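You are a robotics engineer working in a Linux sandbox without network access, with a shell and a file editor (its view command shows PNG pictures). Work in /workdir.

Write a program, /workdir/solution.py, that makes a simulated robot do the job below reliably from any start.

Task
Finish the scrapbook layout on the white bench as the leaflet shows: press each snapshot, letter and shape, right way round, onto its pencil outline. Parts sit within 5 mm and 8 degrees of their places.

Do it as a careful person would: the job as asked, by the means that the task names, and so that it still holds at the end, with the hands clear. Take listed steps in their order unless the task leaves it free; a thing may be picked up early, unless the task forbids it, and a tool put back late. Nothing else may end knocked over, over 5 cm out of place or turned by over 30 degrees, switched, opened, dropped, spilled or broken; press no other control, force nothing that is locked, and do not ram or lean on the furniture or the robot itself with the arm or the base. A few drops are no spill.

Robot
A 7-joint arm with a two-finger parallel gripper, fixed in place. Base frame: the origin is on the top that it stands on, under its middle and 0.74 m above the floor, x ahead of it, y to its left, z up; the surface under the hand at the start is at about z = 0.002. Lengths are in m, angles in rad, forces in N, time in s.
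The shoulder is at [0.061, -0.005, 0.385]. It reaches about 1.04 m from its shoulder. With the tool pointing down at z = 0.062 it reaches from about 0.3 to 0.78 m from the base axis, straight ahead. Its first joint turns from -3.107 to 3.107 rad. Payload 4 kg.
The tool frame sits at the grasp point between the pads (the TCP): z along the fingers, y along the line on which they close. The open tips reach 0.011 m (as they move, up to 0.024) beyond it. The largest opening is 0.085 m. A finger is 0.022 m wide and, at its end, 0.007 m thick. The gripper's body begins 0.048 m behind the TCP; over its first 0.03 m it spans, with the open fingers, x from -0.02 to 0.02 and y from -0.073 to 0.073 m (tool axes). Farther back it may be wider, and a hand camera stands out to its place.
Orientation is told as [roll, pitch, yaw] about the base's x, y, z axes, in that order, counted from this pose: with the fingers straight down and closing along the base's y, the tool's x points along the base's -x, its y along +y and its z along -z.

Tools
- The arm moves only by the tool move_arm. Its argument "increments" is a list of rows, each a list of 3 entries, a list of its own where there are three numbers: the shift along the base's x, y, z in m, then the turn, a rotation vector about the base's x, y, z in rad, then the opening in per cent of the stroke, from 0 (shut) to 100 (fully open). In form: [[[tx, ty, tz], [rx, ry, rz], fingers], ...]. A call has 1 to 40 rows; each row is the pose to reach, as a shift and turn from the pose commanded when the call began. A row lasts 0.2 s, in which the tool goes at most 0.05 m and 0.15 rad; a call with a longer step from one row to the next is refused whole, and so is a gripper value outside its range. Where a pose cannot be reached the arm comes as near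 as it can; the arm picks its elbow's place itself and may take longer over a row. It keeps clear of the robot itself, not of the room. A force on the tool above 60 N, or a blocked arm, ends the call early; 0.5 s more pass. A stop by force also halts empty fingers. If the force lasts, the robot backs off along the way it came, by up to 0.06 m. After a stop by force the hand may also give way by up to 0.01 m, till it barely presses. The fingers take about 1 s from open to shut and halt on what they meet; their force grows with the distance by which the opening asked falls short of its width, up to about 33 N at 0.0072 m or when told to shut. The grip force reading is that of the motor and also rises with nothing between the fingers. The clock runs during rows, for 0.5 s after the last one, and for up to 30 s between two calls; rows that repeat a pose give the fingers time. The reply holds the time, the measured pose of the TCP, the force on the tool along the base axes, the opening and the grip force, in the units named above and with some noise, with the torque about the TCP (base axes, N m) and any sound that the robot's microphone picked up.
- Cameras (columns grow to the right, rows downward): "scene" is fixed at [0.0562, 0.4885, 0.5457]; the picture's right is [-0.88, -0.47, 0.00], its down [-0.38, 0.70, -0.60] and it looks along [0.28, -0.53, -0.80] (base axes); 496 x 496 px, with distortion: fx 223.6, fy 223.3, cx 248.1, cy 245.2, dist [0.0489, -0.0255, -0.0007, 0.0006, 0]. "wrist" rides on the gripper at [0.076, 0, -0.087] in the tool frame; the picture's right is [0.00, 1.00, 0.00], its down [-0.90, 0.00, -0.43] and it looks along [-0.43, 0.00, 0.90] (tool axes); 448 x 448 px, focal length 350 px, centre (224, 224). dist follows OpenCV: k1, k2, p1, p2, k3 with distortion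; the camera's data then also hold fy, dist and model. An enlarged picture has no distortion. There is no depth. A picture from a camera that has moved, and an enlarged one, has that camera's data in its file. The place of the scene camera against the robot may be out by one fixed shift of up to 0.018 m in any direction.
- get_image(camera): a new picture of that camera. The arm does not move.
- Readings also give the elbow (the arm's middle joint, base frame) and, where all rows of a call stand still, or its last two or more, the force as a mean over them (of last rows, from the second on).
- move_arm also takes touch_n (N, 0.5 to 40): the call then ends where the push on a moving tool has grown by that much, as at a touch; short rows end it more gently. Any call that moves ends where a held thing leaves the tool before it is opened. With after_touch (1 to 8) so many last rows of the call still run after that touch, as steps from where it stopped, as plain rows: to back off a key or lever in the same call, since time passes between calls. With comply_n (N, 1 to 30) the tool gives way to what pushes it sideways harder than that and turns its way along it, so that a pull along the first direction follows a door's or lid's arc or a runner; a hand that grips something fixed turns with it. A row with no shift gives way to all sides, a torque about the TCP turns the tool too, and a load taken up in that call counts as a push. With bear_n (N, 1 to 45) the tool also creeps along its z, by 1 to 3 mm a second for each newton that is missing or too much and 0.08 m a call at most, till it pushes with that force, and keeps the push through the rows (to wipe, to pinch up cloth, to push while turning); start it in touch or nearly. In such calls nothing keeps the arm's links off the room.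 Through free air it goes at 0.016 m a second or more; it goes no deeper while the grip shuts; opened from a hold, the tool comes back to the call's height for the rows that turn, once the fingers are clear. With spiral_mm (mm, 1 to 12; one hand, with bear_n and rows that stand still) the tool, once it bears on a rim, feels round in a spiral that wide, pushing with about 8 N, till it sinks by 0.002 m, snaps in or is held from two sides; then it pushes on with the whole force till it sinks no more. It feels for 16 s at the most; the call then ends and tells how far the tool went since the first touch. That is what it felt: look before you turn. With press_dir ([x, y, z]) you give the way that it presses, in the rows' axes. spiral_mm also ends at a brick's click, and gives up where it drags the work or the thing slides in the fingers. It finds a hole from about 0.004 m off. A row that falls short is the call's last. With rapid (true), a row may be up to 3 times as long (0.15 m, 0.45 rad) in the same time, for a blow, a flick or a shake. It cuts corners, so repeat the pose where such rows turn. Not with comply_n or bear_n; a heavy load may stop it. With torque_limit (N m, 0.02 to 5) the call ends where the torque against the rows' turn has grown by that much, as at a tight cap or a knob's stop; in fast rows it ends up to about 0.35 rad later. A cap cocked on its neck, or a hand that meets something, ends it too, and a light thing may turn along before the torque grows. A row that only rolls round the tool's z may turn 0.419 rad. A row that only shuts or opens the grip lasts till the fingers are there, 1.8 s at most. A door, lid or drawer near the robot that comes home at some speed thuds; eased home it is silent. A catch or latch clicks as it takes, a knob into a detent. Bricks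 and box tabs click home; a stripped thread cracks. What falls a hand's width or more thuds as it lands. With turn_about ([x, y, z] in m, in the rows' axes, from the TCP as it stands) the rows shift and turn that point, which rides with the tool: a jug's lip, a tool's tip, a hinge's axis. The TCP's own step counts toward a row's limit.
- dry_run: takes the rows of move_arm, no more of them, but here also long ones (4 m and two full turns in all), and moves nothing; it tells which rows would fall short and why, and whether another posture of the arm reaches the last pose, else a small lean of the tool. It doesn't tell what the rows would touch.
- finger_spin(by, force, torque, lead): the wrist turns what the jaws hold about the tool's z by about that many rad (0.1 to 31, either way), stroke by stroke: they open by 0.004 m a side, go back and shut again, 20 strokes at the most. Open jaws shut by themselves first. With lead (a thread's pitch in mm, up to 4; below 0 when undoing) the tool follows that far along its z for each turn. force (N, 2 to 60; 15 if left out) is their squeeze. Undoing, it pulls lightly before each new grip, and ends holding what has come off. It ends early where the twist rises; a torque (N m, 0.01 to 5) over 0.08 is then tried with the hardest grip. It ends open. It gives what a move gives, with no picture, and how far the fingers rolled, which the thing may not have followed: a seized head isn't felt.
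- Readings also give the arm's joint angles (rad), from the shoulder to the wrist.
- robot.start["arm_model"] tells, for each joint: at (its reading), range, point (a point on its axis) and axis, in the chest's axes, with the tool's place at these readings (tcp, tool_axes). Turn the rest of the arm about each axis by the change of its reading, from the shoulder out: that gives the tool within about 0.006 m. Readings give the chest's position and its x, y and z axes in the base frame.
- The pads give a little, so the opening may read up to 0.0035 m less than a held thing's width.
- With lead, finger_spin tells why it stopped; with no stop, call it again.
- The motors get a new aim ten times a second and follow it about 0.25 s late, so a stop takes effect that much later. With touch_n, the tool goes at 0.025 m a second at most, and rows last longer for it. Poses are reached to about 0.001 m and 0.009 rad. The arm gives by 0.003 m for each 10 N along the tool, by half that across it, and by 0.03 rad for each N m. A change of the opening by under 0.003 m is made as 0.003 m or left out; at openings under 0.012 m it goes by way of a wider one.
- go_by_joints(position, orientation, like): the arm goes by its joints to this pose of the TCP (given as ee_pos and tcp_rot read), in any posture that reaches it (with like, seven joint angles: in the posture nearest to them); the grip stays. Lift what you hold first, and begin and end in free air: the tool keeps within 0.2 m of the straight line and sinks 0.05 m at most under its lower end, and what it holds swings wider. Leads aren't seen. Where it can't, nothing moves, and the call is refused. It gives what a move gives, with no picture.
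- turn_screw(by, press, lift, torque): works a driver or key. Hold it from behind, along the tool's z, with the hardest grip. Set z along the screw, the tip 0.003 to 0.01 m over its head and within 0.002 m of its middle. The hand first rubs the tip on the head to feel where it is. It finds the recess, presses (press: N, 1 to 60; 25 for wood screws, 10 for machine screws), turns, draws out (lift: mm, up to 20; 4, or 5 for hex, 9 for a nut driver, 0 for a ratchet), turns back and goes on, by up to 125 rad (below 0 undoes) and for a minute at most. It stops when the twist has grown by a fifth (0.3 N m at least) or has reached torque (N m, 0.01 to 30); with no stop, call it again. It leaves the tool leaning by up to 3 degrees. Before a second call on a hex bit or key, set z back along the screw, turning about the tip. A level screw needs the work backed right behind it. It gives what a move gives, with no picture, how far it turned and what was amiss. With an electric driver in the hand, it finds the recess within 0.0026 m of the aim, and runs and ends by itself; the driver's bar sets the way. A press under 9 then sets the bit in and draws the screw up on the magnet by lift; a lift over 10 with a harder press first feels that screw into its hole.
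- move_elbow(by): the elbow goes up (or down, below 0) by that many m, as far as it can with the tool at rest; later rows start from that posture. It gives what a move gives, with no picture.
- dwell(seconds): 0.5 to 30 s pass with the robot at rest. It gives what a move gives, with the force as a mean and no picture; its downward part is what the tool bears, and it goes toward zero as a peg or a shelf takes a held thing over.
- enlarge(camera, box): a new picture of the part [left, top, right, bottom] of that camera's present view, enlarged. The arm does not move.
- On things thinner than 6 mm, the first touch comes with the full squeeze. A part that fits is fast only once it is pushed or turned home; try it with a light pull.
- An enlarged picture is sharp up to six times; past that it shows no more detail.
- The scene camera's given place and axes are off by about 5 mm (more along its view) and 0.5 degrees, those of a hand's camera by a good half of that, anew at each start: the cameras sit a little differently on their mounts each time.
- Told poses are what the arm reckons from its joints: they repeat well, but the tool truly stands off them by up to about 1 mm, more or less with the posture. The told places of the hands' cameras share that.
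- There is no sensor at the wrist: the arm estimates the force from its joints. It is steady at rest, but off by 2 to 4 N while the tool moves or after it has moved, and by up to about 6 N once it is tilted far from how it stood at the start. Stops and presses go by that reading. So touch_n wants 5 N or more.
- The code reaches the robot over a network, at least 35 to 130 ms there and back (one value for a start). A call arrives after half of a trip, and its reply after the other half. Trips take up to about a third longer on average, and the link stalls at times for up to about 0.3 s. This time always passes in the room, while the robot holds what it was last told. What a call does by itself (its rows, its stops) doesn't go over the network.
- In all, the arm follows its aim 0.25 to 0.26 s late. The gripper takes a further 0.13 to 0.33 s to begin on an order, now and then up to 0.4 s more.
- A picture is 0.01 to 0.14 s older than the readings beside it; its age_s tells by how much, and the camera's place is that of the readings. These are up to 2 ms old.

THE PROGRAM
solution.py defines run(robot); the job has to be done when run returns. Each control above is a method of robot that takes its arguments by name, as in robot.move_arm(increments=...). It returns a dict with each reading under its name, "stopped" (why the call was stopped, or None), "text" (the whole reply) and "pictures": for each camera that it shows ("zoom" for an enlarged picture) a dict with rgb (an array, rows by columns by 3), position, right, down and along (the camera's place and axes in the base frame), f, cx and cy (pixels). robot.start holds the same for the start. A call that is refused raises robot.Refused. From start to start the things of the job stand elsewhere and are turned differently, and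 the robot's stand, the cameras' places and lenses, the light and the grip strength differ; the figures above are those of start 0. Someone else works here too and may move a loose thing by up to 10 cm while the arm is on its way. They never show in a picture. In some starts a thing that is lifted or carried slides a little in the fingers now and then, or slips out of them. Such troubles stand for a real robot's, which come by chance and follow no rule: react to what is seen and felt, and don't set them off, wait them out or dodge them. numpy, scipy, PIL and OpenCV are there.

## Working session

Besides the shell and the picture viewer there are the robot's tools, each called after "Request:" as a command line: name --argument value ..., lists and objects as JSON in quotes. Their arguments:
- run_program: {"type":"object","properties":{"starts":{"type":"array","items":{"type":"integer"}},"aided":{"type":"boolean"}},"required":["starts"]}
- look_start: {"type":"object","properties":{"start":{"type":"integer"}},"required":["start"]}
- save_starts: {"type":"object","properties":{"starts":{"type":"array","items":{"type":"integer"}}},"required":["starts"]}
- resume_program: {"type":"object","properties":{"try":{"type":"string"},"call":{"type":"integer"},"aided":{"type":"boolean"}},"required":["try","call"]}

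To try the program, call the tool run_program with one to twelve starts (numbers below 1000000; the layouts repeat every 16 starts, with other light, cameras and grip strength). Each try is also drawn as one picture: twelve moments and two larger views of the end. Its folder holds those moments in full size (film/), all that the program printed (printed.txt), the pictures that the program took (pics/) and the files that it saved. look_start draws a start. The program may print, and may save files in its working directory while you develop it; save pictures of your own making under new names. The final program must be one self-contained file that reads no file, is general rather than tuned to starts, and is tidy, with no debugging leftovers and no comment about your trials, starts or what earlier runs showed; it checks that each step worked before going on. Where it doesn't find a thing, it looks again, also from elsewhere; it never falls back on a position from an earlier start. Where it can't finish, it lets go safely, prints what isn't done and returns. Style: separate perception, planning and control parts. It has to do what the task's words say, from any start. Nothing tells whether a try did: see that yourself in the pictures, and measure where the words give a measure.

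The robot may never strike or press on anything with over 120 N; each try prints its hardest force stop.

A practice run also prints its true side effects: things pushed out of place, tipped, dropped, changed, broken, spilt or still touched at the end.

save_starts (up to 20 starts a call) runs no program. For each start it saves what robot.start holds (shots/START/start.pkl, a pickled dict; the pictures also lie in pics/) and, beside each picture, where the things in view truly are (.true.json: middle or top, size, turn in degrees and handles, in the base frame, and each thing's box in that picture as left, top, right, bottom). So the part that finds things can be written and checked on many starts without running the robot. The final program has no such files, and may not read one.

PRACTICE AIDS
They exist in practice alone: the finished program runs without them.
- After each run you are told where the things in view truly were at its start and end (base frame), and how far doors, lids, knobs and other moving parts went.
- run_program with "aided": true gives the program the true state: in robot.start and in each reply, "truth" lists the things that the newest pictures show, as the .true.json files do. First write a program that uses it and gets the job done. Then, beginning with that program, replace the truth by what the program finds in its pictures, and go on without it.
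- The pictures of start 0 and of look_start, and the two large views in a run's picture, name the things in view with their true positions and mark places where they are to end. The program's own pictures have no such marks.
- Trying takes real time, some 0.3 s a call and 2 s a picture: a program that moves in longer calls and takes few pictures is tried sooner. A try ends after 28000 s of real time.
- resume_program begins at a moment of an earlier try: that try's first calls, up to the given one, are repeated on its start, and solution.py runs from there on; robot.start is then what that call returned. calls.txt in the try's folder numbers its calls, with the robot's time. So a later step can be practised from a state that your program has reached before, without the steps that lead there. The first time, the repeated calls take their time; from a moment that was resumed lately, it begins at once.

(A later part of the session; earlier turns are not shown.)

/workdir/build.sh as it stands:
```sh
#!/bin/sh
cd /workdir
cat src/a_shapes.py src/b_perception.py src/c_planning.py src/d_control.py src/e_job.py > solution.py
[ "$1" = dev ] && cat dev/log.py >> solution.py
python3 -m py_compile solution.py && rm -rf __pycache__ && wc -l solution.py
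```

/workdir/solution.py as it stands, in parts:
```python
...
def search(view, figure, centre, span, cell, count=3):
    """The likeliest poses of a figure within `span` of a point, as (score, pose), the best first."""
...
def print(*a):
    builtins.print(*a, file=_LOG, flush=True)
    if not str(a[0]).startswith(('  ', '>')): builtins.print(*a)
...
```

View /workdir/runs/036_start1013/film.png

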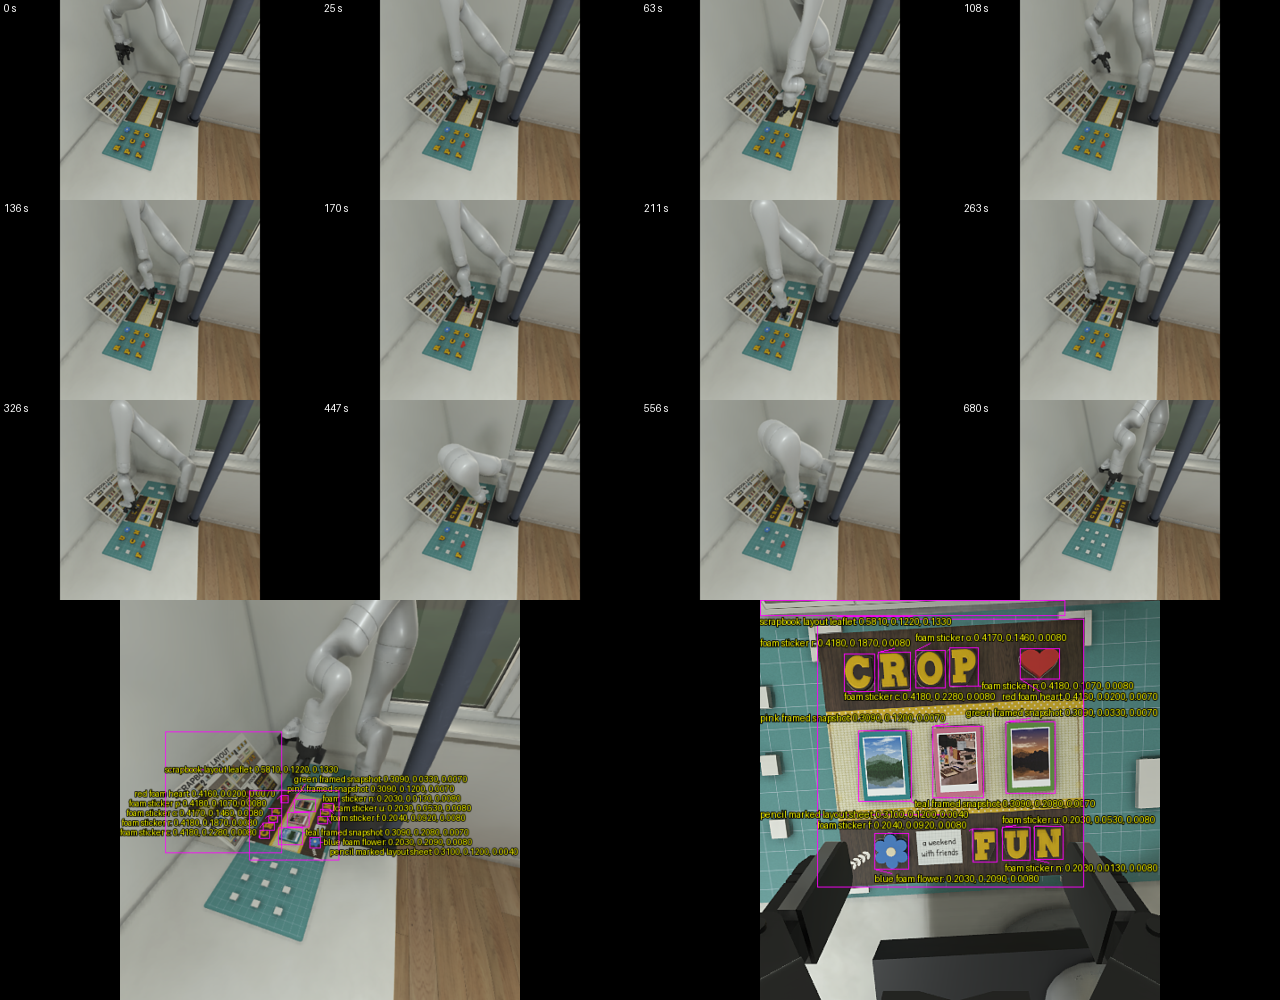

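```bash
cd /workdir && cp -r src old/src_036 && ./build.sh && (python3 -m pyflakes solution.py 2>&1 | head); python3 - <<'E'
import ast,re,collections
src=open('/workdir/solution.py').read()
t=ast.parse(src)
names=[n.name for n in ast.walk(t) if isinstance(n,(ast.FunctionDef,ast.ClassDef))]
for n in t.body:
    if isinstance(n,ast.Assign):
        names+= [x.id for tg in n.targets for x in ast.walk(tg) if isinstance(x,ast.Name)]
for n in sorted(set(names)):
    if len(re.findall(r'\b'+re.escape(n)+r'\b',src))<2: print('unused',n)
print([l for l in src.splitlines() if re.search(r'open\(|truth|pickle|imwrite|print\(',l)])
print(max(map(len,src.splitlines())))
E
md5sum solution.py
```

```text
1632 solution.py
python3.13: No module named pyflakes
['                print(f"While {what}: {setback}")', '            print(f"While freeing the hand: {setback}")', '                print(f"While withdrawing: {setback}")', '        print(f"Giving up: {trouble}")', '    print(f"Not done: {left}" if left else "All parts are pressed onto their outlines.")']
119
3bdff751be0bbf2fe315d2a80dd00a34  solution.py
```

Request:
run_program --starts '[2000,2001,2002,2003,2004,2005,2006,2007,2008,2009,2010,2011]'

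```text
start 2000: the program ran to its end; ended at 593 s after 439 calls; force stops 0; side effects: none; picture: runs/037_start2000/film.png
truly, at the start (base frame, m): foam sticker c middle [0.318, 0.411, 0.014], turned -90.0 degrees; foam sticker r middle [0.396, 0.477, 0.014], turned -90.0 degrees; foam sticker o middle [0.24, 0.345, 0.014], turned -90.0 degrees; foam sticker p middle [0.318, 0.477, 0.014], turned -90.0 degrees; foam sticker f middle [0.24, 0.477, 0.014], turned -90.0 degrees; foam sticker u middle [0.396, 0.411, 0.014], turned -90.0 degrees; foam sticker n middle [0.318, 0.345, 0.014], turned -90.0 degrees; teal framed snapshot middle [0.39, -0.162, 0.014], turned -90.0 degrees; pink framed snapshot middle [0.27, -0.115, 0.014], turned -90.0 degrees; green framed snapshot middle [0.27, -0.21, 0.014], turned -90.0 degrees; red foam heart middle [0.237, 0.411, 0.014], turned -90.0 degrees; blue foam flower middle [0.396, 0.345, 0.015], turned -90.0 degrees; scrapbook layout leaflet middle [0.586, 0.114, 0.133], turned -89.0 degrees; pencil marked layout sheet middle [0.31, 0.12, 0.004], turned -90.0 degrees
truly, at the end (base frame, m): foam sticker c middle [0.416, 0.227, 0.008], turned -89.0 degrees; foam sticker r middle [0.418, 0.189, 0.008], turned -91.0 degrees; foam sticker o middle [0.417, 0.148, 0.008], turned -90.0 degrees; foam sticker p middle [0.417, 0.109, 0.008], turned -90.0 degrees; foam sticker f middle [0.203, 0.091, 0.008], turned -90.0 degrees; foam sticker u middle [0.202, 0.051, 0.008], turned -90.0 degrees; foam sticker n middle [0.203, 0.012, 0.008], turned -90.0 degrees; teal framed snapshot middle [0.31, 0.208, 0.007], turned -90.0 degrees; pink framed snapshot middle [0.309, 0.12, 0.007], turned -90.0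 degrees; green framed snapshot middle [0.31, 0.032, 0.007], turned -90.0 degrees; red foam heart middle [0.415, 0.021, 0.007], turned -90.0 degrees; blue foam flower middle [0.203, 0.21, 0.008], turned -90.0 degrees; pencil marked layout sheet middle [0.31, 0.12, 0.004], turned -90.0 degrees; scrapbook layout leaflet middle [0.586, 0.114, 0.133], turned -89.0 degrees
All parts are pressed onto their outlines.

start 2001: the program ran to its end; ended at 652 s after 456 calls; force stops 0; side effects: none; picture: runs/037_start2001/film.png
truly, at the start (base frame, m): foam sticker c middle [0.318, 0.461, 0.014], turned -90.0 degrees; foam sticker r middle [0.396, 0.527, 0.014], turned -90.0 degrees; foam sticker o middle [0.24, 0.395, 0.014], turned -90.0 degrees; foam sticker p middle [0.318, 0.527, 0.014], turned -90.0 degrees; foam sticker f middle [0.24, 0.527, 0.014], turned -90.0 degrees; foam sticker u middle [0.396, 0.461, 0.014], turned -90.0 degrees; foam sticker n middle [0.318, 0.395, 0.014], turned -90.0 degrees; teal framed snapshot middle [0.39, -0.112, 0.014], turned -90.0 degrees; pink framed snapshot middle [0.27, -0.065, 0.014], turned -90.0 degrees; green framed snapshot middle [0.27, -0.16, 0.014], turned -90.0 degrees; red foam heart middle [0.237, 0.461, 0.014], turned -90.0 degrees; blue foam flower middle [0.396, 0.395, 0.015], turned -90.0 degrees
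truly, at the end (base frame, m): foam sticker c middle [0.416, 0.278, 0.008], turned -90.0 degrees; foam sticker r middle [0.417, 0.238, 0.008], turned -91.0 degrees; foam sticker o middle [0.417, 0.198, 0.008], turned -90.0 degrees; foam sticker p middle [0.417, 0.159, 0.008], turned -91.0 degrees; foam sticker f middle [0.203, 0.141, 0.008], turned -90.0 degrees; foam sticker u middle [0.203, 0.101, 0.008], turned -90.0 degrees; foam sticker n middle [0.203, 0.061, 0.008], turned -91.0 degrees; teal framed snapshot middle [0.312, 0.258, 0.007], turned -90.0 degrees; pink framed snapshot middle [0.31, 0.17, 0.007], turned -90.0 degrees; green framed snapshot middle [0.311, 0.082, 0.007], turned -90.0 degrees; red foam heart middle [0.416, 0.07, 0.007], turned -90.0 degrees; blue foam flower middle [0.204, 0.26, 0.008], turned -90.0 degrees; pencil marked layout sheet middle [0.31, 0.17, 0.004], turned -90.0 degrees; scrapbook layout leaflet middle [0.589, 0.12, 0.133], turned -90.0 degrees
All parts are pressed onto their outlines.

start 2002: the program ran to its end; ended at 663 s after 478 calls; force stops 0; side effects: none; picture: runs/037_start2002/film.png
truly, at the start (base frame, m): foam sticker c middle [0.318, 0.461, 0.014], turned -90.0 degrees; foam sticker r middle [0.396, 0.527, 0.014], turned -90.0 degrees; foam sticker o middle [0.24, 0.395, 0.014], turned -90.0 degrees; foam sticker p middle [0.318, 0.527, 0.014], turned -90.0 degrees; foam sticker f middle [0.24, 0.527, 0.014], turned -90.0 degrees; foam sticker u middle [0.396, 0.461, 0.014], turned -90.0 degrees; foam sticker n middle [0.318, 0.395, 0.014], turned -90.0 degrees; teal framed snapshot middle [0.39, -0.112, 0.014], turned -90.0 degrees; pink framed snapshot middle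 [0.27, -0.065, 0.014], turned -90.0 degrees; green framed snapshot middle [0.27, -0.16, 0.014], turned -90.0 degrees; red foam heart middle [0.237, 0.461, 0.014], turned -90.0 degrees; blue foam flower middle [0.396, 0.395, 0.015], turned -90.0 degrees; pencil marked layout sheet middle [0.31, 0.17, 0.004], turned -90.0 degrees; scrapbook layout leaflet middle [0.585, 0.201, 0.133], turned -91.0 degrees
truly, at the end (base frame, m): foam sticker c middle [0.417, 0.278, 0.008], turned -90.0 degrees; foam sticker r middle [0.418, 0.24, 0.008], turned -91.0 degrees; foam sticker o middle [0.417, 0.198, 0.008], turned -90.0 degrees; foam sticker p middle [0.416, 0.159, 0.008], turned -91.0 degrees; foam sticker f middle [0.204, 0.141, 0.008], turned -92.0 degrees; foam sticker u middle [0.203, 0.102, 0.008], turned -90.0 degrees; foam sticker n middle [0.203, 0.062, 0.008], turned -90.0 degrees; teal framed snapshot middle [0.31, 0.259, 0.007], turned -90.0 degrees; pink framed snapshot middle [0.311, 0.17, 0.007], turned -90.0 degrees; green framed snapshot middle [0.311, 0.082, 0.007], turned -90.0 degrees; red foam heart middle [0.414, 0.071, 0.007], turned -89.0 degrees; blue foam flower middle [0.205, 0.261, 0.008], turned -90.0 degrees; pencil marked layout sheet middle [0.31, 0.17, 0.004], turned -90.0 degrees; scrapbook layout leaflet middle [0.585, 0.201, 0.133], turned -91.0 degrees
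While laying the letter U: stopped in row 3: the held thing left the tool; the commanded pose is now the measured one
All parts are pressed onto their outlines.

start 2003: the program ran to its end; ended at 640 s after 470 calls; force stops 0; side effects: none; picture: runs/037_start2003/film.png
truly, at the start (base frame, m): foam sticker c middle [0.586, 0.136, 0.014], turned -135.0 degrees; foam sticker r middle [0.688, 0.128, 0.014], turned -135.0 degrees; foam sticker o middle [0.484, 0.145, 0.014], turned -135.0 degrees; foam sticker p middle [0.633, 0.183, 0.014], turned -135.0 degrees; foam sticker f middle [0.578, 0.238, 0.014], turned -135.0 degrees; foam sticker u middle [0.641, 0.081, 0.014], turned -135.0 degrees; foam sticker n middle [0.54, 0.09, 0.014], turned -135.0 degrees; teal framed snapshot middle [0.232, -0.32, 0.014], turned -135.0 degrees; pink framed snapshot middle [0.18, -0.202, 0.014], turned -135.0 degrees; green framed snapshot middle [0.113, -0.269, 0.014], turned -135.0 degrees; red foam heart middle [0.529, 0.194, 0.014], turned -135.0 degrees; blue foam flower middle [0.595, 0.035, 0.015], turned -135.0 degrees; scrapbook layout leaflet middle [0.63, -0.188, 0.133], turned -134.0 degrees; pencil marked layout sheet middle [0.375, -0.064, 0.004], turned -135.0 degrees
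truly, at the end (base frame, m): foam sticker c middle [0.527, -0.063, 0.008], turned -135.0 degrees; foam sticker r middle [0.498, -0.091, 0.008], turned -136.0 degrees; foam sticker o middle [0.47, -0.12, 0.008], turned -135.0 degrees; foam sticker p middle [0.442, -0.148, 0.008], turned -136.0 degrees; foam sticker f middle [0.278, -0.01, 0.008], turned -135.0 degrees; foam sticker u middle [0.251, -0.037, 0.008], turned -135.0 degrees; foam sticker n middle [0.222, -0.065, 0.008], turned -136.0 degrees; teal framed snapshot middle [0.437, -0.001, 0.007], turned -135.0 degrees; pink framed snapshot middle [0.375, -0.064, 0.007], turned -135.0 degrees; green framed snapshot middle [0.313, -0.126, 0.007], turned -135.0 degrees; red foam heart middle [0.379, -0.208, 0.007], turned -135.0 degrees; blue foam flower middle [0.363, 0.074, 0.008], turned -135.0 degrees; pencil marked layout sheet middle [0.375, -0.064, 0.004], turned -135.0 degrees; scrapbook layout leaflet middle [0.63, -0.188, 0.133], turned -134.0 degrees
While laying the letter N: stopped in row 7: the held thing left the tool; the commanded pose is now the measured one
All parts are pressed onto their outlines.

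start 2004: the program ran to its end; ended at 627 s after 441 calls; force stops 0; side effects: none; picture: runs/037_start2004/film.png
truly, at the start (base frame, m): foam sticker c middle [0.318, 0.411, 0.014], turned -90.0 degrees; foam sticker r middle [0.396, 0.477, 0.014], turned -90.0 degrees; foam sticker o middle [0.24, 0.345, 0.014], turned -90.0 degrees; foam sticker p middle [0.318, 0.477, 0.014], turned -90.0 degrees; foam sticker f middle [0.24, 0.477, 0.014], turned -90.0 degrees; foam sticker u middle [0.396, 0.411, 0.014], turned -90.0 degrees; foam sticker n middle [0.318, 0.345, 0.014], turned -90.0 degrees; teal framed snapshot middle [0.39, -0.162, 0.014], turned -90.0 degrees; pink framed snapshot middle [0.27, -0.115, 0.014], turned -90.0 degrees; green framed snapshot middle [0.27, -0.21, 0.014], turned -90.0 degrees; red foam heart middle [0.237, 0.411, 0.014], turned -90.0 degrees; blue foam flower middle [0.396, 0.345, 0.015], turned -90.0 degrees
truly, at the end (base frame, m): foam sticker c middle [0.417, 0.227, 0.008], turned -89.0 degrees; foam sticker r middle [0.417, 0.189, 0.008], turned -90.0 degrees; foam sticker o middle [0.417, 0.147, 0.008], turned -90.0 degrees; foam sticker p middle [0.418, 0.109, 0.008], turned -91.0 degrees; foam sticker f middle [0.204, 0.091, 0.008], turned -91.0 degrees; foam sticker u middle [0.203, 0.051, 0.008], turned -91.0 degrees; foam sticker n middle [0.203, 0.011, 0.008], turned -91.0 degrees; teal framed snapshot middle [0.31, 0.208, 0.007], turned -90.0 degrees; pink framed snapshot middle [0.31, 0.12, 0.007], turned -90.0 degrees; green framed snapshot middle [0.31, 0.032, 0.007], turned -90.0 degrees; red foam heart middle [0.414, 0.021, 0.007], turned -90.0 degrees; blue foam flower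 middle [0.204, 0.21, 0.008], turned -90.0 degrees; pencil marked layout sheet middle [0.31, 0.12, 0.004], turned -90.0 degrees; scrapbook layout leaflet middle [0.582, 0.115, 0.133], turned -91.0 degrees
All parts are pressed onto their outlines.

start 2005: the program ran to its end; ended at 571 s after 444 calls; force stops 0; side effects: none; picture: runs/037_start2005/film.png
truly, at the start (base frame, m): foam sticker c middle [0.318, 0.411, 0.014], turned -90.0 degrees; foam sticker r middle [0.396, 0.477, 0.014], turned -90.0 degrees; foam sticker o middle [0.24, 0.345, 0.014], turned -90.0 degrees; foam sticker p middle [0.318, 0.477, 0.014], turned -90.0 degrees; foam sticker f middle [0.24, 0.477, 0.014], turned -90.0 degrees; foam sticker u middle [0.396, 0.411, 0.014], turned -90.0 degrees; foam sticker n middle [0.318, 0.345, 0.014], turned -90.0 degrees; teal framed snapshot middle [0.39, -0.162, 0.014], turned -90.0 degrees; pink framed snapshot middle [0.27, -0.115, 0.014], turned -90.0 degrees; green framed snapshot middle [0.27, -0.21, 0.014], turned -90.0 degrees; red foam heart middle [0.237, 0.411, 0.014], turned -90.0 degrees; blue foam flower middle [0.396, 0.345, 0.015], turned -90.0 degrees; scrapbook layout leaflet middle [0.58, 0.122, 0.133], turned -91.0 degrees; pencil marked layout sheet middle [0.31, 0.12, 0.004], turned -90.0 degrees
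truly, at the end (base frame, m): foam sticker c middle [0.417, 0.228, 0.008], turned -91.0 degrees; foam sticker r middle [0.417, 0.187, 0.008], turned -91.0 degrees; foam sticker o middle [0.417, 0.148, 0.008], turned -90.0 degrees; foam sticker p middle [0.417, 0.109, 0.008], turned -91.0 degrees; foam sticker f middle [0.203, 0.09, 0.008], turned -90.0 degrees; foam sticker u middle [0.203, 0.051, 0.008], turned -90.0 degrees; foam sticker n middle [0.203, 0.011, 0.008], turned -90.0 degrees; teal framed snapshot middle [0.311, 0.208, 0.007], turned -91.0 degrees; pink framed snapshot middle [0.311, 0.12, 0.007], turned -90.0 degrees; green framed snapshot middle [0.31, 0.032, 0.007], turned -90.0 degrees; red foam heart middle [0.414, 0.02, 0.007], turned -90.0 degrees; blue foam flower middle [0.203, 0.209, 0.008], turned -90.0 degrees; pencil marked layout sheet middle [0.31, 0.12, 0.004], turned -90.0 degrees; scrapbook layout leaflet middle [0.58, 0.122, 0.133], turned -91.0 degrees
All parts are pressed onto their outlines.

start 2006: the program ran to its end; ended at 712 s after 517 calls; force stops 0; side effects: none; picture: runs/037_start2006/film.png
truly, at the start (base frame, m): foam sticker c middle [0.318, 0.411, 0.014], turned -90.0 degrees; foam sticker r middle [0.396, 0.477, 0.014], turned -90.0 degrees; foam sticker o middle [0.24, 0.345, 0.014], turned -90.0 degrees; foam sticker p middle [0.318, 0.477, 0.014], turned -90.0 degrees; foam sticker f middle [0.24, 0.477, 0.014], turned -90.0 degrees; foam sticker u middle [0.396, 0.411, 0.014], turned -90.0 degrees; foam sticker n middle [0.318, 0.345, 0.014], turned -90.0 degrees; teal framed snapshot middle [0.39, -0.162, 0.014], turned -90.0 degrees; pink framed snapshot middle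 [0.27, -0.115, 0.014], turned -90.0 degrees; green framed snapshot middle [0.27, -0.21, 0.014], turned -90.0 degrees; red foam heart middle [0.237, 0.411, 0.014], turned -90.0 degrees; blue foam flower middle [0.396, 0.345, 0.015], turned -90.0 degrees
truly, at the end (base frame, m): foam sticker c middle [0.416, 0.227, 0.008], turned -90.0 degrees; foam sticker r middle [0.416, 0.189, 0.008], turned -91.0 degrees; foam sticker o middle [0.417, 0.148, 0.008], turned -91.0 degrees; foam sticker p middle [0.417, 0.109, 0.008], turned -92.0 degrees; foam sticker f middle [0.203, 0.091, 0.008], turned -90.0 degrees; foam sticker u middle [0.203, 0.051, 0.008], turned -90.0 degrees; foam sticker n middle [0.202, 0.01, 0.008], turned -90.0 degrees; teal framed snapshot middle [0.31, 0.208, 0.007], turned -90.0 degrees; pink framed snapshot middle [0.31, 0.12, 0.007], turned -91.0 degrees; green framed snapshot middle [0.31, 0.032, 0.007], turned -90.0 degrees; red foam heart middle [0.414, 0.021, 0.007], turned -90.0 degrees; blue foam flower middle [0.204, 0.21, 0.008], turned -90.0 degrees; pencil marked layout sheet middle [0.31, 0.12, 0.004], turned -90.0 degrees; scrapbook layout leaflet middle [0.58, 0.135, 0.133], turned -90.0 degrees
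While laying the letter O: stopped in row 6: the held thing left the tool; the commanded pose is now the measured one
While laying the letter U: stopped in row 3: the held thing left the tool; the commanded pose is now the measured one
All parts are pressed onto their outlines.

start 2007: the program ran to its end; ended at 632 s after 461 calls; force stops 0; side effects: none; picture: runs/037_start2007/film.png
truly, at the start (base frame, m): foam sticker c middle [0.586, 0.136, 0.014], turned -135.0 degrees; foam sticker r middle [0.688, 0.128, 0.014], turned -135.0 degrees; foam sticker o middle [0.484, 0.145, 0.014], turned -135.0 degrees; foam sticker p middle [0.633, 0.183, 0.014], turned -135.0 degrees; foam sticker f middle [0.578, 0.238, 0.014], turned -135.0 degrees; foam sticker u middle [0.641, 0.081, 0.014], turned -135.0 degrees; foam sticker n middle [0.54, 0.09, 0.014], turned -135.0 degrees; teal framed snapshot middle [0.232, -0.32, 0.014], turned -135.0 degrees; pink framed snapshot middle [0.18, -0.202, 0.014], turned -135.0 degrees; green framed snapshot middle [0.113, -0.269, 0.014], turned -135.0 degrees; red foam heart middle [0.529, 0.194, 0.014], turned -135.0 degrees; blue foam flower middle [0.595, 0.035, 0.015], turned -135.0 degrees
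truly, at the end (base frame, m): foam sticker c middle [0.527, -0.063, 0.008], turned -135.0 degrees; foam sticker r middle [0.498, -0.091, 0.008], turned -136.0 degrees; foam sticker o middle [0.47, -0.119, 0.008], turned -136.0 degrees; foam sticker p middle [0.442, -0.147, 0.008], turned -136.0 degrees; foam sticker f middle [0.278, -0.009, 0.008], turned -135.0 degrees; foam sticker u middle [0.252, -0.036, 0.008], turned -135.0 degrees; foam sticker n middle [0.222, -0.065, 0.008], turned -136.0 degrees; teal framed snapshot middle [0.437, -0.001, 0.007], turned -135.0 degrees; pink framed snapshot middle [0.374, -0.063, 0.007], turned -135.0 degrees; green framed snapshot middle [0.312, -0.125, 0.007], turned -135.0 degrees; red foam heart middle [0.378, -0.207, 0.007], turned -135.0 degrees; blue foam flower middle [0.363, 0.075, 0.008], turned -135.0 degrees; pencil marked layout sheet middle [0.375, -0.064, 0.004], turned -135.0 degrees; scrapbook layout leaflet middle [0.571, -0.253, 0.133], turned -134.0 degrees
All parts are pressed onto their outlines.

start 2008: the program ran to its end; ended at 669 s after 517 calls; force stops 0; side effects: none; picture: runs/037_start2008/film.png
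truly, at the start (base frame, m): foam sticker c middle [0.318, 0.411, 0.014], turned -90.0 degrees; foam sticker r middle [0.396, 0.477, 0.014], turned -90.0 degrees; foam sticker o middle [0.24, 0.345, 0.014], turned -90.0 degrees; foam sticker p middle [0.318, 0.477, 0.014], turned -90.0 degrees; foam sticker f middle [0.24, 0.477, 0.014], turned -90.0 degrees; foam sticker u middle [0.396, 0.411, 0.014], turned -90.0 degrees; foam sticker n middle [0.318, 0.345, 0.014], turned -90.0 degrees; teal framed snapshot middle [0.39, -0.162, 0.014], turned -90.0 degrees; pink framed snapshot middle [0.27, -0.115, 0.014], turned -90.0 degrees; green framed snapshot middle [0.27, -0.21, 0.014], turned -90.0 degrees; red foam heart middle [0.237, 0.411, 0.014], turned -90.0 degrees; blue foam flower middle [0.396, 0.345, 0.015], turned -90.0 degrees; scrapbook layout leaflet middle [0.587, 0.136, 0.133], turned -90.0 degrees; pencil marked layout sheet middle [0.31, 0.12, 0.004], turned -90.0 degrees
truly, at the end (base frame, m): foam sticker c middle [0.417, 0.227, 0.008], turned -93.0 degrees; foam sticker r middle [0.418, 0.19, 0.008], turned -90.0 degrees; foam sticker o middle [0.417, 0.147, 0.008], turned -90.0 degrees; foam sticker p middle [0.418, 0.108, 0.008], turned -90.0 degrees; foam sticker f middle [0.204, 0.092, 0.008], turned -90.0 degrees; foam sticker u middle [0.203, 0.052, 0.008], turned -90.0 degrees; foam sticker n middle [0.203, 0.012, 0.008], turned -91.0 degrees; teal framed snapshot middle [0.31, 0.208, 0.007], turned -90.0 degrees; pink framed snapshot middle [0.31, 0.12, 0.007], turned -90.0 degrees; green framed snapshot middle [0.31, 0.032, 0.007], turned -90.0 degrees; red foam heart middle [0.415, 0.021, 0.007], turned -90.0 degrees; blue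 foam flower middle [0.203, 0.21, 0.008], turned -90.0 degrees; pencil marked layout sheet middle [0.311, 0.12, 0.004], turned -90.0 degrees; scrapbook layout leaflet middle [0.587, 0.136, 0.133], turned -90.0 degrees
While laying the letter R: something lies under it
All parts are pressed onto their outlines.

start 2009: the program ran to its end; ended at 643 s after 440 calls; force stops 0; side effects: none; picture: runs/037_start2009/film.png
truly, at the start (base frame, m): foam sticker c middle [0.318, 0.311, 0.014], turned -90.0 degrees; foam sticker r middle [0.396, 0.377, 0.014], turned -90.0 degrees; foam sticker o middle [0.24, 0.245, 0.014], turned -90.0 degrees; foam sticker p middle [0.318, 0.377, 0.014], turned -90.0 degrees; foam sticker f middle [0.24, 0.377, 0.014], turned -90.0 degrees; foam sticker u middle [0.396, 0.311, 0.014], turned -90.0 degrees; foam sticker n middle [0.318, 0.245, 0.014], turned -90.0 degrees; teal framed snapshot middle [0.39, -0.262, 0.014], turned -90.0 degrees; pink framed snapshot middle [0.27, -0.215, 0.014], turned -90.0 degrees; green framed snapshot middle [0.27, -0.31, 0.014], turned -90.0 degrees; red foam heart middle [0.237, 0.311, 0.014], turned -90.0 degrees; blue foam flower middle [0.396, 0.245, 0.015], turned -90.0 degrees; scrapbook layout leaflet middle [0.587, 0.04, 0.133], turned -89.0 degrees; pencil marked layout sheet middle [0.31, 0.02, 0.004], turned -90.0 degrees
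truly, at the end (base frame, m): foam sticker c middle [0.417, 0.127, 0.008], turned -91.0 degrees; foam sticker r middle [0.416, 0.087, 0.008], turned -91.0 degrees; foam sticker o middle [0.416, 0.047, 0.008], turned -90.0 degrees; foam sticker p middle [0.416, 0.008, 0.008], turned -90.0 degrees; foam sticker f middle [0.203, -0.01, 0.008], turned -90.0 degrees; foam sticker u middle [0.202, -0.048, 0.008], turned -90.0 degrees; foam sticker n middle [0.202, -0.087, 0.008], turned -90.0 degrees; teal framed snapshot middle [0.31, 0.108, 0.007], turned -90.0 degrees; pink framed snapshot middle [0.311, 0.02, 0.007], turned -90.0 degrees; green framed snapshot middle [0.31, -0.068, 0.007], turned -90.0 degrees; red foam heart middle [0.415, -0.08, 0.007], turned -90.0 degrees; blue foam flower middle [0.203, 0.11, 0.008], turned -90.0 degrees; pencil marked layout sheet middle [0.311, 0.02, 0.004], turned -90.0 degrees; scrapbook layout leaflet middle [0.587, 0.04, 0.133], turned -89.0 degrees
All parts are pressed onto their outlines.

start 2010: the program ran to its end; ended at 722 s after 503 calls; force stops 0; side effects: none; picture: runs/037_start2010/film.png
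truly, at the start (base frame, m): foam sticker c middle [0.318, 0.461, 0.014], turned -90.0 degrees; foam sticker r middle [0.396, 0.527, 0.014], turned -90.0 degrees; foam sticker o middle [0.24, 0.395, 0.014], turned -90.0 degrees; foam sticker p middle [0.318, 0.527, 0.014], turned -90.0 degrees; foam sticker f middle [0.24, 0.527, 0.014], turned -90.0 degrees; foam sticker u middle [0.396, 0.461, 0.014], turned -90.0 degrees; foam sticker n middle [0.318, 0.395, 0.014], turned -90.0 degrees; teal framed snapshot middle [0.39, -0.112, 0.014], turned -90.0 degrees; pink framed snapshot middle [0.27, -0.065, 0.014], turned -90.0 degrees; green framed snapshot middle [0.27, -0.16, 0.014], turned -90.0 degrees; red foam heart middle [0.237, 0.461, 0.014], turned -90.0 degrees; blue foam flower middle [0.396, 0.395, 0.015], turned -90.0 degrees; scrapbook layout leaflet middle [0.579, 0.17, 0.133], turned -90.0 degrees; pencil marked layout sheet middle [0.31, 0.17, 0.004], turned -90.0 degrees
truly, at the end (base frame, m): foam sticker c middle [0.417, 0.278, 0.008], turned -90.0 degrees; foam sticker r middle [0.417, 0.239, 0.008], turned -90.0 degrees; foam sticker o middle [0.417, 0.199, 0.008], turned -90.0 degrees; foam sticker p middle [0.416, 0.158, 0.008], turned -91.0 degrees; foam sticker f middle [0.204, 0.142, 0.008], turned -87.0 degrees; foam sticker u middle [0.203, 0.101, 0.008], turned -91.0 degrees; foam sticker n middle [0.202, 0.062, 0.008], turned -91.0 degrees; teal framed snapshot middle [0.311, 0.258, 0.007], turned -91.0 degrees; pink framed snapshot middle [0.311, 0.17, 0.007], turned -90.0 degrees; green framed snapshot middle [0.31, 0.082, 0.007], turned -90.0 degrees; red foam heart middle [0.415, 0.071, 0.007], turned -90.0 degrees; blue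 foam flower middle [0.204, 0.26, 0.008], turned -91.0 degrees; pencil marked layout sheet middle [0.31, 0.17, 0.004], turned -90.0 degrees; scrapbook layout leaflet middle [0.579, 0.17, 0.133], turned -90.0 degrees
While laying the pink snapshot: the fingertips do not bear on it
While laying the letter U: stopped in row 11: the held thing left the tool; the commanded pose is now the measured one
All parts are pressed onto their outlines.

start 2011: the program ran to its end; ended at 624 s after 448 calls; force stops 0; side effects: none; picture: runs/037_start2011/film.png
truly, at the start (base frame, m): foam sticker c middle [0.318, 0.411, 0.014], turned -90.0 degrees; foam sticker r middle [0.396, 0.477, 0.014], turned -90.0 degrees; foam sticker o middle [0.24, 0.345, 0.014], turned -90.0 degrees; foam sticker p middle [0.318, 0.477, 0.014], turned -90.0 degrees; foam sticker f middle [0.24, 0.477, 0.014], turned -90.0 degrees; foam sticker u middle [0.396, 0.411, 0.014], turned -90.0 degrees; foam sticker n middle [0.318, 0.345, 0.014], turned -90.0 degrees; teal framed snapshot middle [0.39, -0.162, 0.014], turned -90.0 degrees; pink framed snapshot middle [0.27, -0.115, 0.014], turned -90.0 degrees; green framed snapshot middle [0.27, -0.21, 0.014], turned -90.0 degrees; red foam heart middle [0.237, 0.411, 0.014], turned -90.0 degrees; blue foam flower middle [0.396, 0.345, 0.015], turned -90.0 degrees; scrapbook layout leaflet middle [0.579, 0.12, 0.133], turned -90.0 degrees; pencil marked layout sheet middle [0.31, 0.12, 0.004], turned -90.0 degrees
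truly, at the end (base frame, m): foam sticker c middle [0.417, 0.227, 0.008], turned -90.0 degrees; foam sticker r middle [0.417, 0.186, 0.008], turned -91.0 degrees; foam sticker o middle [0.418, 0.146, 0.008], turned -90.0 degrees; foam sticker p middle [0.418, 0.107, 0.008], turned -91.0 degrees; foam sticker f middle [0.204, 0.093, 0.008], turned -90.0 degrees; foam sticker u middle [0.204, 0.052, 0.008], turned -90.0 degrees; foam sticker n middle [0.203, 0.012, 0.008], turned -90.0 degrees; teal framed snapshot middle [0.309, 0.209, 0.007], turned -90.0 degrees; pink framed snapshot middle [0.309, 0.121, 0.007], turned -90.0 degrees; green framed snapshot middle [0.309, 0.033, 0.007], turned -90.0 degrees; red foam heart middle [0.413, 0.021, 0.007], turned -91.0 degrees; blue foam flower middle [0.202, 0.21, 0.008], turned -90.0 degrees; pencil marked layout sheet middle [0.311, 0.12, 0.004], turned -90.0 degrees; scrapbook layout leaflet middle [0.579, 0.12, 0.133], turned -90.0 degrees
All parts are pressed onto their outlines.
```

```bash
cd /workdir && ls runs/037_start2008 && head -c 1200 runs/037_start2008/calls.txt; echo; cat runs/037_start2008/printed.txt; ls runs/037_start2008/pics | wc -l; cat runs/037_start2010/printed.txt; ls runs/037_start2010/pics | head -80 | tr '\n' ' '
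```

```text
calls.txt
film
film.png
pics
printed.txt
solution.py
1 0.1 s get_image
2 4.2 s go_by_joints
3 5.2 s move_arm
4 5.2 s get_image
5 19.0 s go_by_joints
6 19.9 s move_arm
7 20.0 s get_image
8 24.9 s go_by_joints
9 26.4 s move_arm
10 27.6 s move_arm
11 30.9 s move_arm
12 32.3 s move_arm
13 33.3 s move_arm
14 34.5 s move_arm
15 37.8 s move_arm
16 39.2 s move_arm
17 40.4 s move_arm
18 46.1 s go_by_joints
19 47.5 s move_arm
20 47.6 s get_image
21 63.5 s go_by_joints
22 64.5 s move_arm
23 64.6 s get_image
24 66.6 s go_by_joints
25 67.5 s move_arm
26 67.6 s get_image
27 71.5 s go_by_joints
28 72.5 s move_arm
29 72.5 s get_image
30 74.1 s enlarge
31 75.1 s enlarge
32 75.7 s enlarge
33 76.4 s enlarge
34 77.3 s enlarge
35 78.0 s enlarge
36 78.8 s enlarge
37 79.7 s enlarge
38 80.0 s enlarge
39 80.7 s enlarge
40 87.4 s go_by_joints
41 88.4 s move_arm
42 88.4 s get_image
43 88.6 s enlarge
44 88.9 s enlarge
45 89.1 s enlarge
46 89.4 s enlarge
47 89.7 s enlarge
48 90.0 s enlarge
49 90.3 s enlarge
50 90.7 s enlarge
51 90.8 s enlarge
52 95.0 s go_by_joints
53 100.5 s go_by_joints
54 101.5 s move_arm
55 101.5 s get_image
56 102.3 s enlarge
57 103.4 s enlarge
58 104.5 s enlarge
59 113.3 s go_by_joints
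60 114.2 s move_arm
61 114.3 s get_image
62 114.4 s en
While laying the letter R: something lies under it
All parts are pressed onto their outlines.
344
While laying the pink snapshot: the fingertips do not bear on it
While laying the letter U: stopped in row 11: the held thing left the tool; the commanded pose is now the measured one
All parts are pressed onto their outlines.
000_scene.json 000_scene.png 000_wrist.json 000_wrist.png 001_scene.json 001_scene.png 005_wrist.json 005_wrist.png 009_wrist.json 009_wrist.png 025_wrist.json 025_wrist.png 029_wrist.json 029_wrist.png 032_wrist.json 032_wrist.png 036_wrist.json 036_wrist.png 037_zoom.json 037_zoom.png 038_zoom.json 038_zoom.png 039_zoom.json 039_zoom.png 040_zoom.json 040_zoom.png 042_zoom.json 042_zoom.png 043_zoom.json 043_zoom.png 044_zoom.json 044_zoom.png 045_zoom.json 045_zoom.png 046_zoom.json 046_zoom.png 047_zoom.json 047_zoom.png 051_wrist.json 051_wrist.png 052_zoom.json 052_zoom.png 053_zoom.json 053_zoom.png 054_zoom.json 054_zoom.png 055_zoom.json 055_zoom.png 056_zoom.json 056_zoom.png 057_zoom.json 057_zoom.png 058_zoom.json 058_zoom.png 059_zoom.json 059_zoom.png 060_zoom.json 060_zoom.png 064_wrist.json 064_wrist.png 065_zoom.json 065_zoom.png 066_zoom.json 066_zoom.png 067_zoom.json 067_zoom.png 071_wrist.json 071_wrist.png 072_zoom.json 072_zoom.png 073_zoom.json 073_zoom.png 074_zoom.json 074_zoom.png 078_wrist.json 078_wrist.png 087_wrist.json 087_wrist.png 094_wrist.json 094_wrist.png 
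```

```bash
cd /workdir && cp solution.py old/solution_037.py && ./build.sh dev
```

```text
1716 solution.py
```

Request:
run_program --starts '[2008,2010]' --aided true

```text
start 2008: the program ran to its end; ended at 656 s after 481 calls; force stops 0; side effects: none; picture: runs/038_start2008/film.png
truly, at the start (base frame, m): foam sticker c middle [0.318, 0.411, 0.014], turned -90.0 degrees; foam sticker r middle [0.396, 0.477, 0.014], turned -90.0 degrees; foam sticker o middle [0.24, 0.345, 0.014], turned -90.0 degrees; foam sticker p middle [0.318, 0.477, 0.014], turned -90.0 degrees; foam sticker f middle [0.24, 0.477, 0.014], turned -90.0 degrees; foam sticker u middle [0.396, 0.411, 0.014], turned -90.0 degrees; foam sticker n middle [0.318, 0.345, 0.014], turned -90.0 degrees; teal framed snapshot middle [0.39, -0.162, 0.014], turned -90.0 degrees; pink framed snapshot middle [0.27, -0.115, 0.014], turned -90.0 degrees; green framed snapshot middle [0.27, -0.21, 0.014], turned -90.0 degrees; red foam heart middle [0.237, 0.411, 0.014], turned -90.0 degrees; blue foam flower middle [0.396, 0.345, 0.015], turned -90.0 degrees; scrapbook layout leaflet middle [0.587, 0.136, 0.133], turned -90.0 degrees; pencil marked layout sheet middle [0.31, 0.12, 0.004], turned -90.0 degrees
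truly, at the end (base frame, m): foam sticker c middle [0.416, 0.23, 0.008], turned -90.0 degrees; foam sticker r middle [0.418, 0.189, 0.008], turned -91.0 degrees; foam sticker o middle [0.418, 0.147, 0.008], turned -90.0 degrees; foam sticker p middle [0.417, 0.109, 0.008], turned -91.0 degrees; foam sticker f middle [0.204, 0.092, 0.008], turned -90.0 degrees; foam sticker u middle [0.203, 0.052, 0.008], turned -90.0 degrees; foam sticker n middle [0.203, 0.012, 0.008], turned -90.0 degrees; teal framed snapshot middle [0.31, 0.208, 0.007], turned -90.0 degrees; pink framed snapshot middle [0.31, 0.121, 0.007], turned -90.0 degrees; green framed snapshot middle [0.311, 0.033, 0.007], turned -90.0 degrees; red foam heart middle [0.414, 0.02, 0.007], turned -90.0 degrees; blue foam flower middle [0.203, 0.21, 0.008], turned -90.0 degrees; pencil marked layout sheet middle [0.31, 0.12, 0.004], turned -90.0 degrees; scrapbook layout leaflet middle [0.587, 0.136, 0.133], turned -90.0 degrees
While laying the letter P: stopped in row 17: the held thing left the tool; the commanded pose is now the measured one
While laying the letter C: stopped in row 10: the held thing left the tool; the commanded pose is now the measured one
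All parts are pressed onto their outlines.
FINAL green:1.4/0 pink:1.0/0 teal:0.0/0 P:0.5/-1 O:1.8/0 R:1.5/-1 C:1.8/0 N:0.4/0 U:0.4/0 F:0.8/0 flower:0.5/0 heart:0.7/0
real 739 cpu 63 calls 481

start 2010: the program ran to its end; ended at 667 s after 467 calls; force stops 0; side effects: none; picture: runs/038_start2010/film.png
truly, at the start (base frame, m): foam sticker c middle [0.318, 0.461, 0.014], turned -90.0 degrees; foam sticker r middle [0.396, 0.527, 0.014], turned -90.0 degrees; foam sticker o middle [0.24, 0.395, 0.014], turned -90.0 degrees; foam sticker p middle [0.318, 0.527, 0.014], turned -90.0 degrees; foam sticker f middle [0.24, 0.527, 0.014], turned -90.0 degrees; foam sticker u middle [0.396, 0.461, 0.014], turned -90.0 degrees; foam sticker n middle [0.318, 0.395, 0.014], turned -90.0 degrees; teal framed snapshot middle [0.39, -0.112, 0.014], turned -90.0 degrees; pink framed snapshot middle [0.27, -0.065, 0.014], turned -90.0 degrees; green framed snapshot middle [0.27, -0.16, 0.014], turned -90.0 degrees; red foam heart middle [0.237, 0.461, 0.014], turned -90.0 degrees; blue foam flower middle [0.396, 0.395, 0.015], turned -90.0 degrees; scrapbook layout leaflet middle [0.579, 0.17, 0.133], turned -90.0 degrees; pencil marked layout sheet middle [0.31, 0.17, 0.004], turned -90.0 degrees
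truly, at the end (base frame, m): foam sticker c middle [0.416, 0.277, 0.008], turned -90.0 degrees; foam sticker r middle [0.417, 0.24, 0.008], turned -91.0 degrees; foam sticker o middle [0.417, 0.199, 0.008], turned -90.0 degrees; foam sticker p middle [0.417, 0.159, 0.008], turned -91.0 degrees; foam sticker f middle [0.203, 0.142, 0.008], turned -91.0 degrees; foam sticker u middle [0.202, 0.101, 0.008], turned -90.0 degrees; foam sticker n middle [0.202, 0.061, 0.008], turned -90.0 degrees; teal framed snapshot middle [0.312, 0.258, 0.007], turned -90.0 degrees; pink framed snapshot middle [0.311, 0.17, 0.007], turned -90.0 degrees; green framed snapshot middle [0.31, 0.082, 0.007], turned -91.0 degrees; red foam heart middle [0.415, 0.071, 0.007], turned -90.0 degrees; blue foam flower middle [0.204, 0.261, 0.008], turned -90.0 degrees; pencil marked layout sheet middle [0.31, 0.17, 0.004], turned -90.0 degrees; scrapbook layout leaflet middle [0.579, 0.17, 0.133], turned -90.0 degrees
All parts are pressed onto their outlines.
FINAL green:0.0/-1 pink:1.0/0 teal:2.0/0 P:0.5/-1 O:0.8/0 R:1.7/-1 C:1.5/0 N:1.5/0 U:1.5/0 F:0.5/-1 flower:1.6/0 heart:0.8/0
real 755 cpu 59 calls 467
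```

```bash
cd /workdir && sed -n 66,135p runs/037_start2010/calls.txt | tr '\n' ';'; echo; echo; awk '$4!="move_arm"' runs/037_start2008/calls.txt | sed -n 55,150p | tr '\n' ';'; echo; ls runs/037_start2008/pics | grep png | sed -n 50,125p | tr '\n' ' '; echo; grep -A22 "> press pink" runs/038_start2010/log.txt | cut -c1-150
```

```text
66 122.1 s dry_run;67 123.3 s move_arm;68 125.2 s move_arm;69 126.4 s move_arm;70 127.7 s move_arm;71 128.9 s move_arm;72 131.7 s move_arm;73 131.9 s get_image;74 133.6 s move_arm;75 135.4 s move_arm;76 136.7 s move_arm;77 137.9 s move_arm;78 139.4 s move_arm;79 139.5 s get_image;80 141.6 s move_arm;81 142.8 s move_arm;82 144.1 s move_arm;83 145.8 s move_arm;84 146.8 s move_arm;85 147.8 s move_arm;86 148.9 s move_arm;87 150.1 s move_arm;88 151.3 s move_arm;89 152.8 s move_arm;90 152.9 s get_image;91 156.6 s go_by_joints;92 157.6 s move_arm;93 157.8 s get_image;94 158.4 s dry_run;95 159.8 s move_arm;96 161.6 s move_arm;97 163.5 s move_arm;98 164.8 s move_arm;99 166.0 s move_arm;100 168.8 s move_arm;101 169.0 s get_image;102 170.7 s move_arm;103 172.5 s move_arm;104 173.8 s move_arm;105 175.0 s move_arm;106 176.4 s move_arm;107 176.6 s get_image;108 178.7 s move_arm;109 179.9 s move_arm;110 181.2 s move_arm;111 182.6 s move_arm;112 183.6 s move_arm;113 184.6 s move_arm;114 185.7 s move_arm;115 186.7 s move_arm;116 187.7 s move_arm;117 189.0 s move_arm;118 190.2 s move_arm;119 191.3 s move_arm;120 192.5 s move_arm;121 193.7 s move_arm;122 195.4 s move_arm;123 196.4 s move_arm;124 197.4 s move_arm;125 198.7 s move_arm;126 199.9 s move_arm;127 201.3 s move_arm;128 201.4 s get_image;129 205.8 s go_by_joints;130 206.9 s move_arm;131 207.1 s get_image;132 207.7 s dry_run;133 208.9 s move_arm;134 210.5 s move_arm;135 212.4 s move_arm;

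95 156.9 s dry_run;102 166.7 s get_image;108 173.9 s get_image;118 185.5 s get_image;119 189.7 s go_by_joints;121 190.7 s get_image;122 191.2 s dry_run;129 202.4 s get_image;135 209.5 s get_image;146 222.2 s get_image;147 226.2 s go_by_joints;149 227.2 s get_image;150 229.2 s enlarge;151 229.7 s enlarge;152 230.1 s enlarge;153 236.6 s go_by_joints;155 237.7 s get_image;156 237.9 s dry_run;163 248.9 s get_image;169 255.6 s get_image;180 267.9 s get_image;181 271.3 s go_by_joints;183 272.3 s get_image;184 272.4 s dry_run;191 282.3 s get_image;197 289.5 s get_image;208 301.7 s get_image;209 304.9 s go_by_joints;211 305.9 s get_image;212 306.2 s dry_run;219 316.6 s get_image;227 329.5 s go_by_joints;229 331.1 s get_image;230 331.9 s enlarge;231 340.6 s go_by_joints;233 341.6 s get_image;234 341.7 s enlarge;235 345.1 s go_by_joints;237 346.1 s get_image;238 346.6 s enlarge;239 350.1 s go_by_joints;241 351.1 s get_image;242 351.3 s enlarge;244 356.4 s go_by_joints;246 357.4 s get_image;247 359.1 s enlarge;248 360.2 s enlarge;249 361.4 s enlarge;250 361.7 s enlarge;251 362.3 s enlarge;252 363.0 s enlarge;253 363.8 s enlarge;254 364.0 s enlarge;255 364.3 s enlarge;256 365.2 s enlarge;257 366.0 s enlarge;258 366.8 s enlarge;259 367.6 s enlarge;260 368.0 s enlarge;261 368.7 s enlarge;262 371.2 s go_by_joints;264 372.2 s get_image;265 372.4 s enlarge;266 372.9 s enlarge;267 373.1 s enlarge;268 373.4 s enlarge;269 373.7 s enlarge;270 373.9 s enlarge;271 374.1 s enlarge;272 377.6 s go_by_joints;274 378.6 s get_image;275 379.3 s enlarge;276 380.9 s enlarge;277 381.1 s enlarge;278 381.5 s enlarge;279 382.8 s enlarge;280 383.0 s enlarge;281 383.3 s enlarge;282 386.8 s go_by_joints;284 387.8 s get_image;285 388.0 s enlarge;286 389.9 s go_by_joints;288 391.0 s get_image;289 391.6 s enlarge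;290 392.6 s enlarge;291 393.1 s enlarge;292 393.8 s enlarge;293 397.8 s go_by_joints;295 398.8 s get_image;296 398.9 s enlarge;297 399.4 s enlarge;298 399.7 s enlarge;299 399.9 s enlarge;310 412.9 s get_image;311 418.8 s go_by_joints;313 419.8 s get_image;
174_wrist.png 175_zoom.png 176_zoom.png 177_zoom.png 180_wrist.png 189_wrist.png 196_wrist.png 208_wrist.png 211_wrist.png 220_wrist.png 226_wrist.png 238_wrist.png 241_wrist.png 250_wrist.png 260_wrist.png 261_zoom.png 265_wrist.png 266_zoom.png 269_wrist.png 270_zoom.png 273_wrist.png 274_zoom.png 278_wrist.png 279_zoom.png 281_zoom.png 282_zoom.png 283_zoom.png 284_zoom.png 285_zoom.png 286_zoom.png 287_zoom.png 288_zoom.png 289_zoom.png 290_zoom.png 291_zoom.png 292_zoom.png 293_zoom.png 294_zoom.png 297_wrist.png 298_zoom.png 299_zoom.png 300_zoom.png 301_zoom.png 302_zoom.png 303_zoom.png 304_zoom.png 308_wrist.png 309_zoom.png 310_zoom.png 311_zoom.png 312_zoom.png 313_zoom.png 314_zoom.png 315_zoom.png 318_wrist.png 319_zoom.png 322_wrist.png 323_zoom.png 324_zoom.png 325_zoom.png 326_zoom.png 330_wrist.png 331_zoom.png 332_zoom.png 333_zoom.png 334_zoom.png 345_wrist.png 349_wrist.png 357_wrist.png 363_wrist.png 376_wrist.png 379_wrist.png 380_zoom.png 381_zoom.png 382_zoom.png 383_zoom.png 
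> press pink snapshot
  #107 t177.3 n2 [0.3103, 0.1691, 0.0589] [0.003, -0.002, 3.138] F [0.9, -0.1, 0.6] w 0.0 24.6 q [0.6, 0.78, 0.01, 2.34, -0.33, 0.02, -0.26] el 0.68  
  #108 t178.5 n3 [0.3089, 0.1693, 0.0416] [0.003, -0.002, 3.138] F [1.2, -2.9, 0.9] w 0.0 35.1 q [0.58, 0.84, -0.01, 2.34, -0.33, -0.04, -0.26] el 0.6
  #109 t179.8 n3 [0.3091, 0.1694, 0.0419] [0.001, -0.002, 3.138] F [1.1, -3.0, 0.9] w 0.0 35.4 q [0.58, 0.84, -0.01, 2.34, -0.33, -0.04, -0.26] el 0.6
  #110 t181.5 n5T [0.3097, 0.1703, 0.0339] [0.003, -0.002, 3.138] F [0.4, -1.6, 2.6] w 0.0 34.8 q [0.58, 0.87, -0.02, 2.33, -0.33, -0.06, -0.26] el 0.
  #111 t182.5 n2 [0.3098, 0.1702, 0.0338] [0.001, -0.002, 3.14] F [0.0, -2.1, 7.3] w 0.0 34.8 q [0.58, 0.87, -0.02, 2.33, -0.33, -0.06, -0.26] el 0.66
  #112 t183.5 n2 [0.3098, 0.1702, 0.0338] [0.001, -0.002, 3.14] F [-0.1, -2.2, 9.8] w 0.0 34.6 q [0.58, 0.87, -0.02, 2.33, -0.33, -0.06, -0.26] el 0.6
  #113 t184.7 n3 [0.3098, 0.1702, 0.0338] [0.001, -0.002, 3.138] F [0.0, -2.1, 9.8] w 0.0 34.7 q [0.58, 0.87, -0.02, 2.33, -0.33, -0.06, -0.26] el 0.6
  #114 t186.0 n3 [0.3094, 0.1696, 0.0459] [-0.005, 0.0, 3.138] F [1.0, -1.7, -0.6] w 0.0 34.7 q [0.57, 0.83, -0.02, 2.34, -0.33, -0.03, -0.26] el 0.67
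  #115 t187.4 n4 [0.3097, 0.1698, 0.0867] [-0.004, -0.005, 3.138] F [-0.7, -2.0, 0.1] w 0.0688 0.1 q [0.62, 0.69, 0.05, 2.34, -0.32, 0.12, -0.27] el 0
  #116 pic get_image
    register [ 1.1 -0. ] at [0. 1.]
    sight3 pink snapshot [0.31   0.1695 0.0098 4.7138 0.     0.    ] like 0.87 share 0.91 dguess [0.  0.1 0.  0. ] err [ 0.  -0.5 -0.2  0.1] tilt 0
> lay teal snapshot
> approach teal snapshot 
  #117 t191.8 J0.04 [0.3895, -0.112, 0.0868] [-0.002, -0.002, 3.14] F [0.7, -0.6, 1.0] w 0.0688 0.1 q [-0.34, 0.72, -0.02, 2.19, 0.04, 0.24, 0.29] el 
  #118 t192.8 n2 [0.3896, -0.1119, 0.0856] [0.0, -0.002, 3.14] F [-0.5, -0.4, 1.1] w 0.0688 0.0 q [-0.34, 0.72, -0.01, 2.19, 0.04, 0.23, 0.29] el 0.7 
  #119 pic get_image
    sight3 teal snapshot [ 0.389  -0.1119  0.0168  4.7124  0.      0.    ] like 0.87 share 1.00 dguess [-0.7  0.1  0.  -0. ] err [-1.   0.1 -0.2  0. ]
> grasp teal snapshot grip 0 twist -7.85 lean 0.0 tip 0.5
  #121 t194.8 n3 [0.3889, -0.1122, 0.0461] [0.0, -0.002, 3.14] F [-0.2, -0.2, 1.9] w 0.0688 0.0 q [-0.34, 0.83, -0.01, 2.19, 0.04, 0.12, 0.29] el 0.67
  #122 t196.4 n5T [0.3889, -0.1119, 0.0306] [-0.002, -0.004, 3.14] F [1.2, -1.2, 2.8] w 0.0688 0.0 q [-0.34, 0.88, -0.0, 2.18, 0.04, 0.08, 0.29] el 0.
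  #123 t198.8 n3 [0.389, -0.1116, 0.0309] [0.005, 0.003, 3.14] F [1.0, -1.7, 1.3] w 0.056 17.1 q [-0.33, 0.88, 0.0, 2.19, 0.04, 0.07, 0.28] el 0.65   
```

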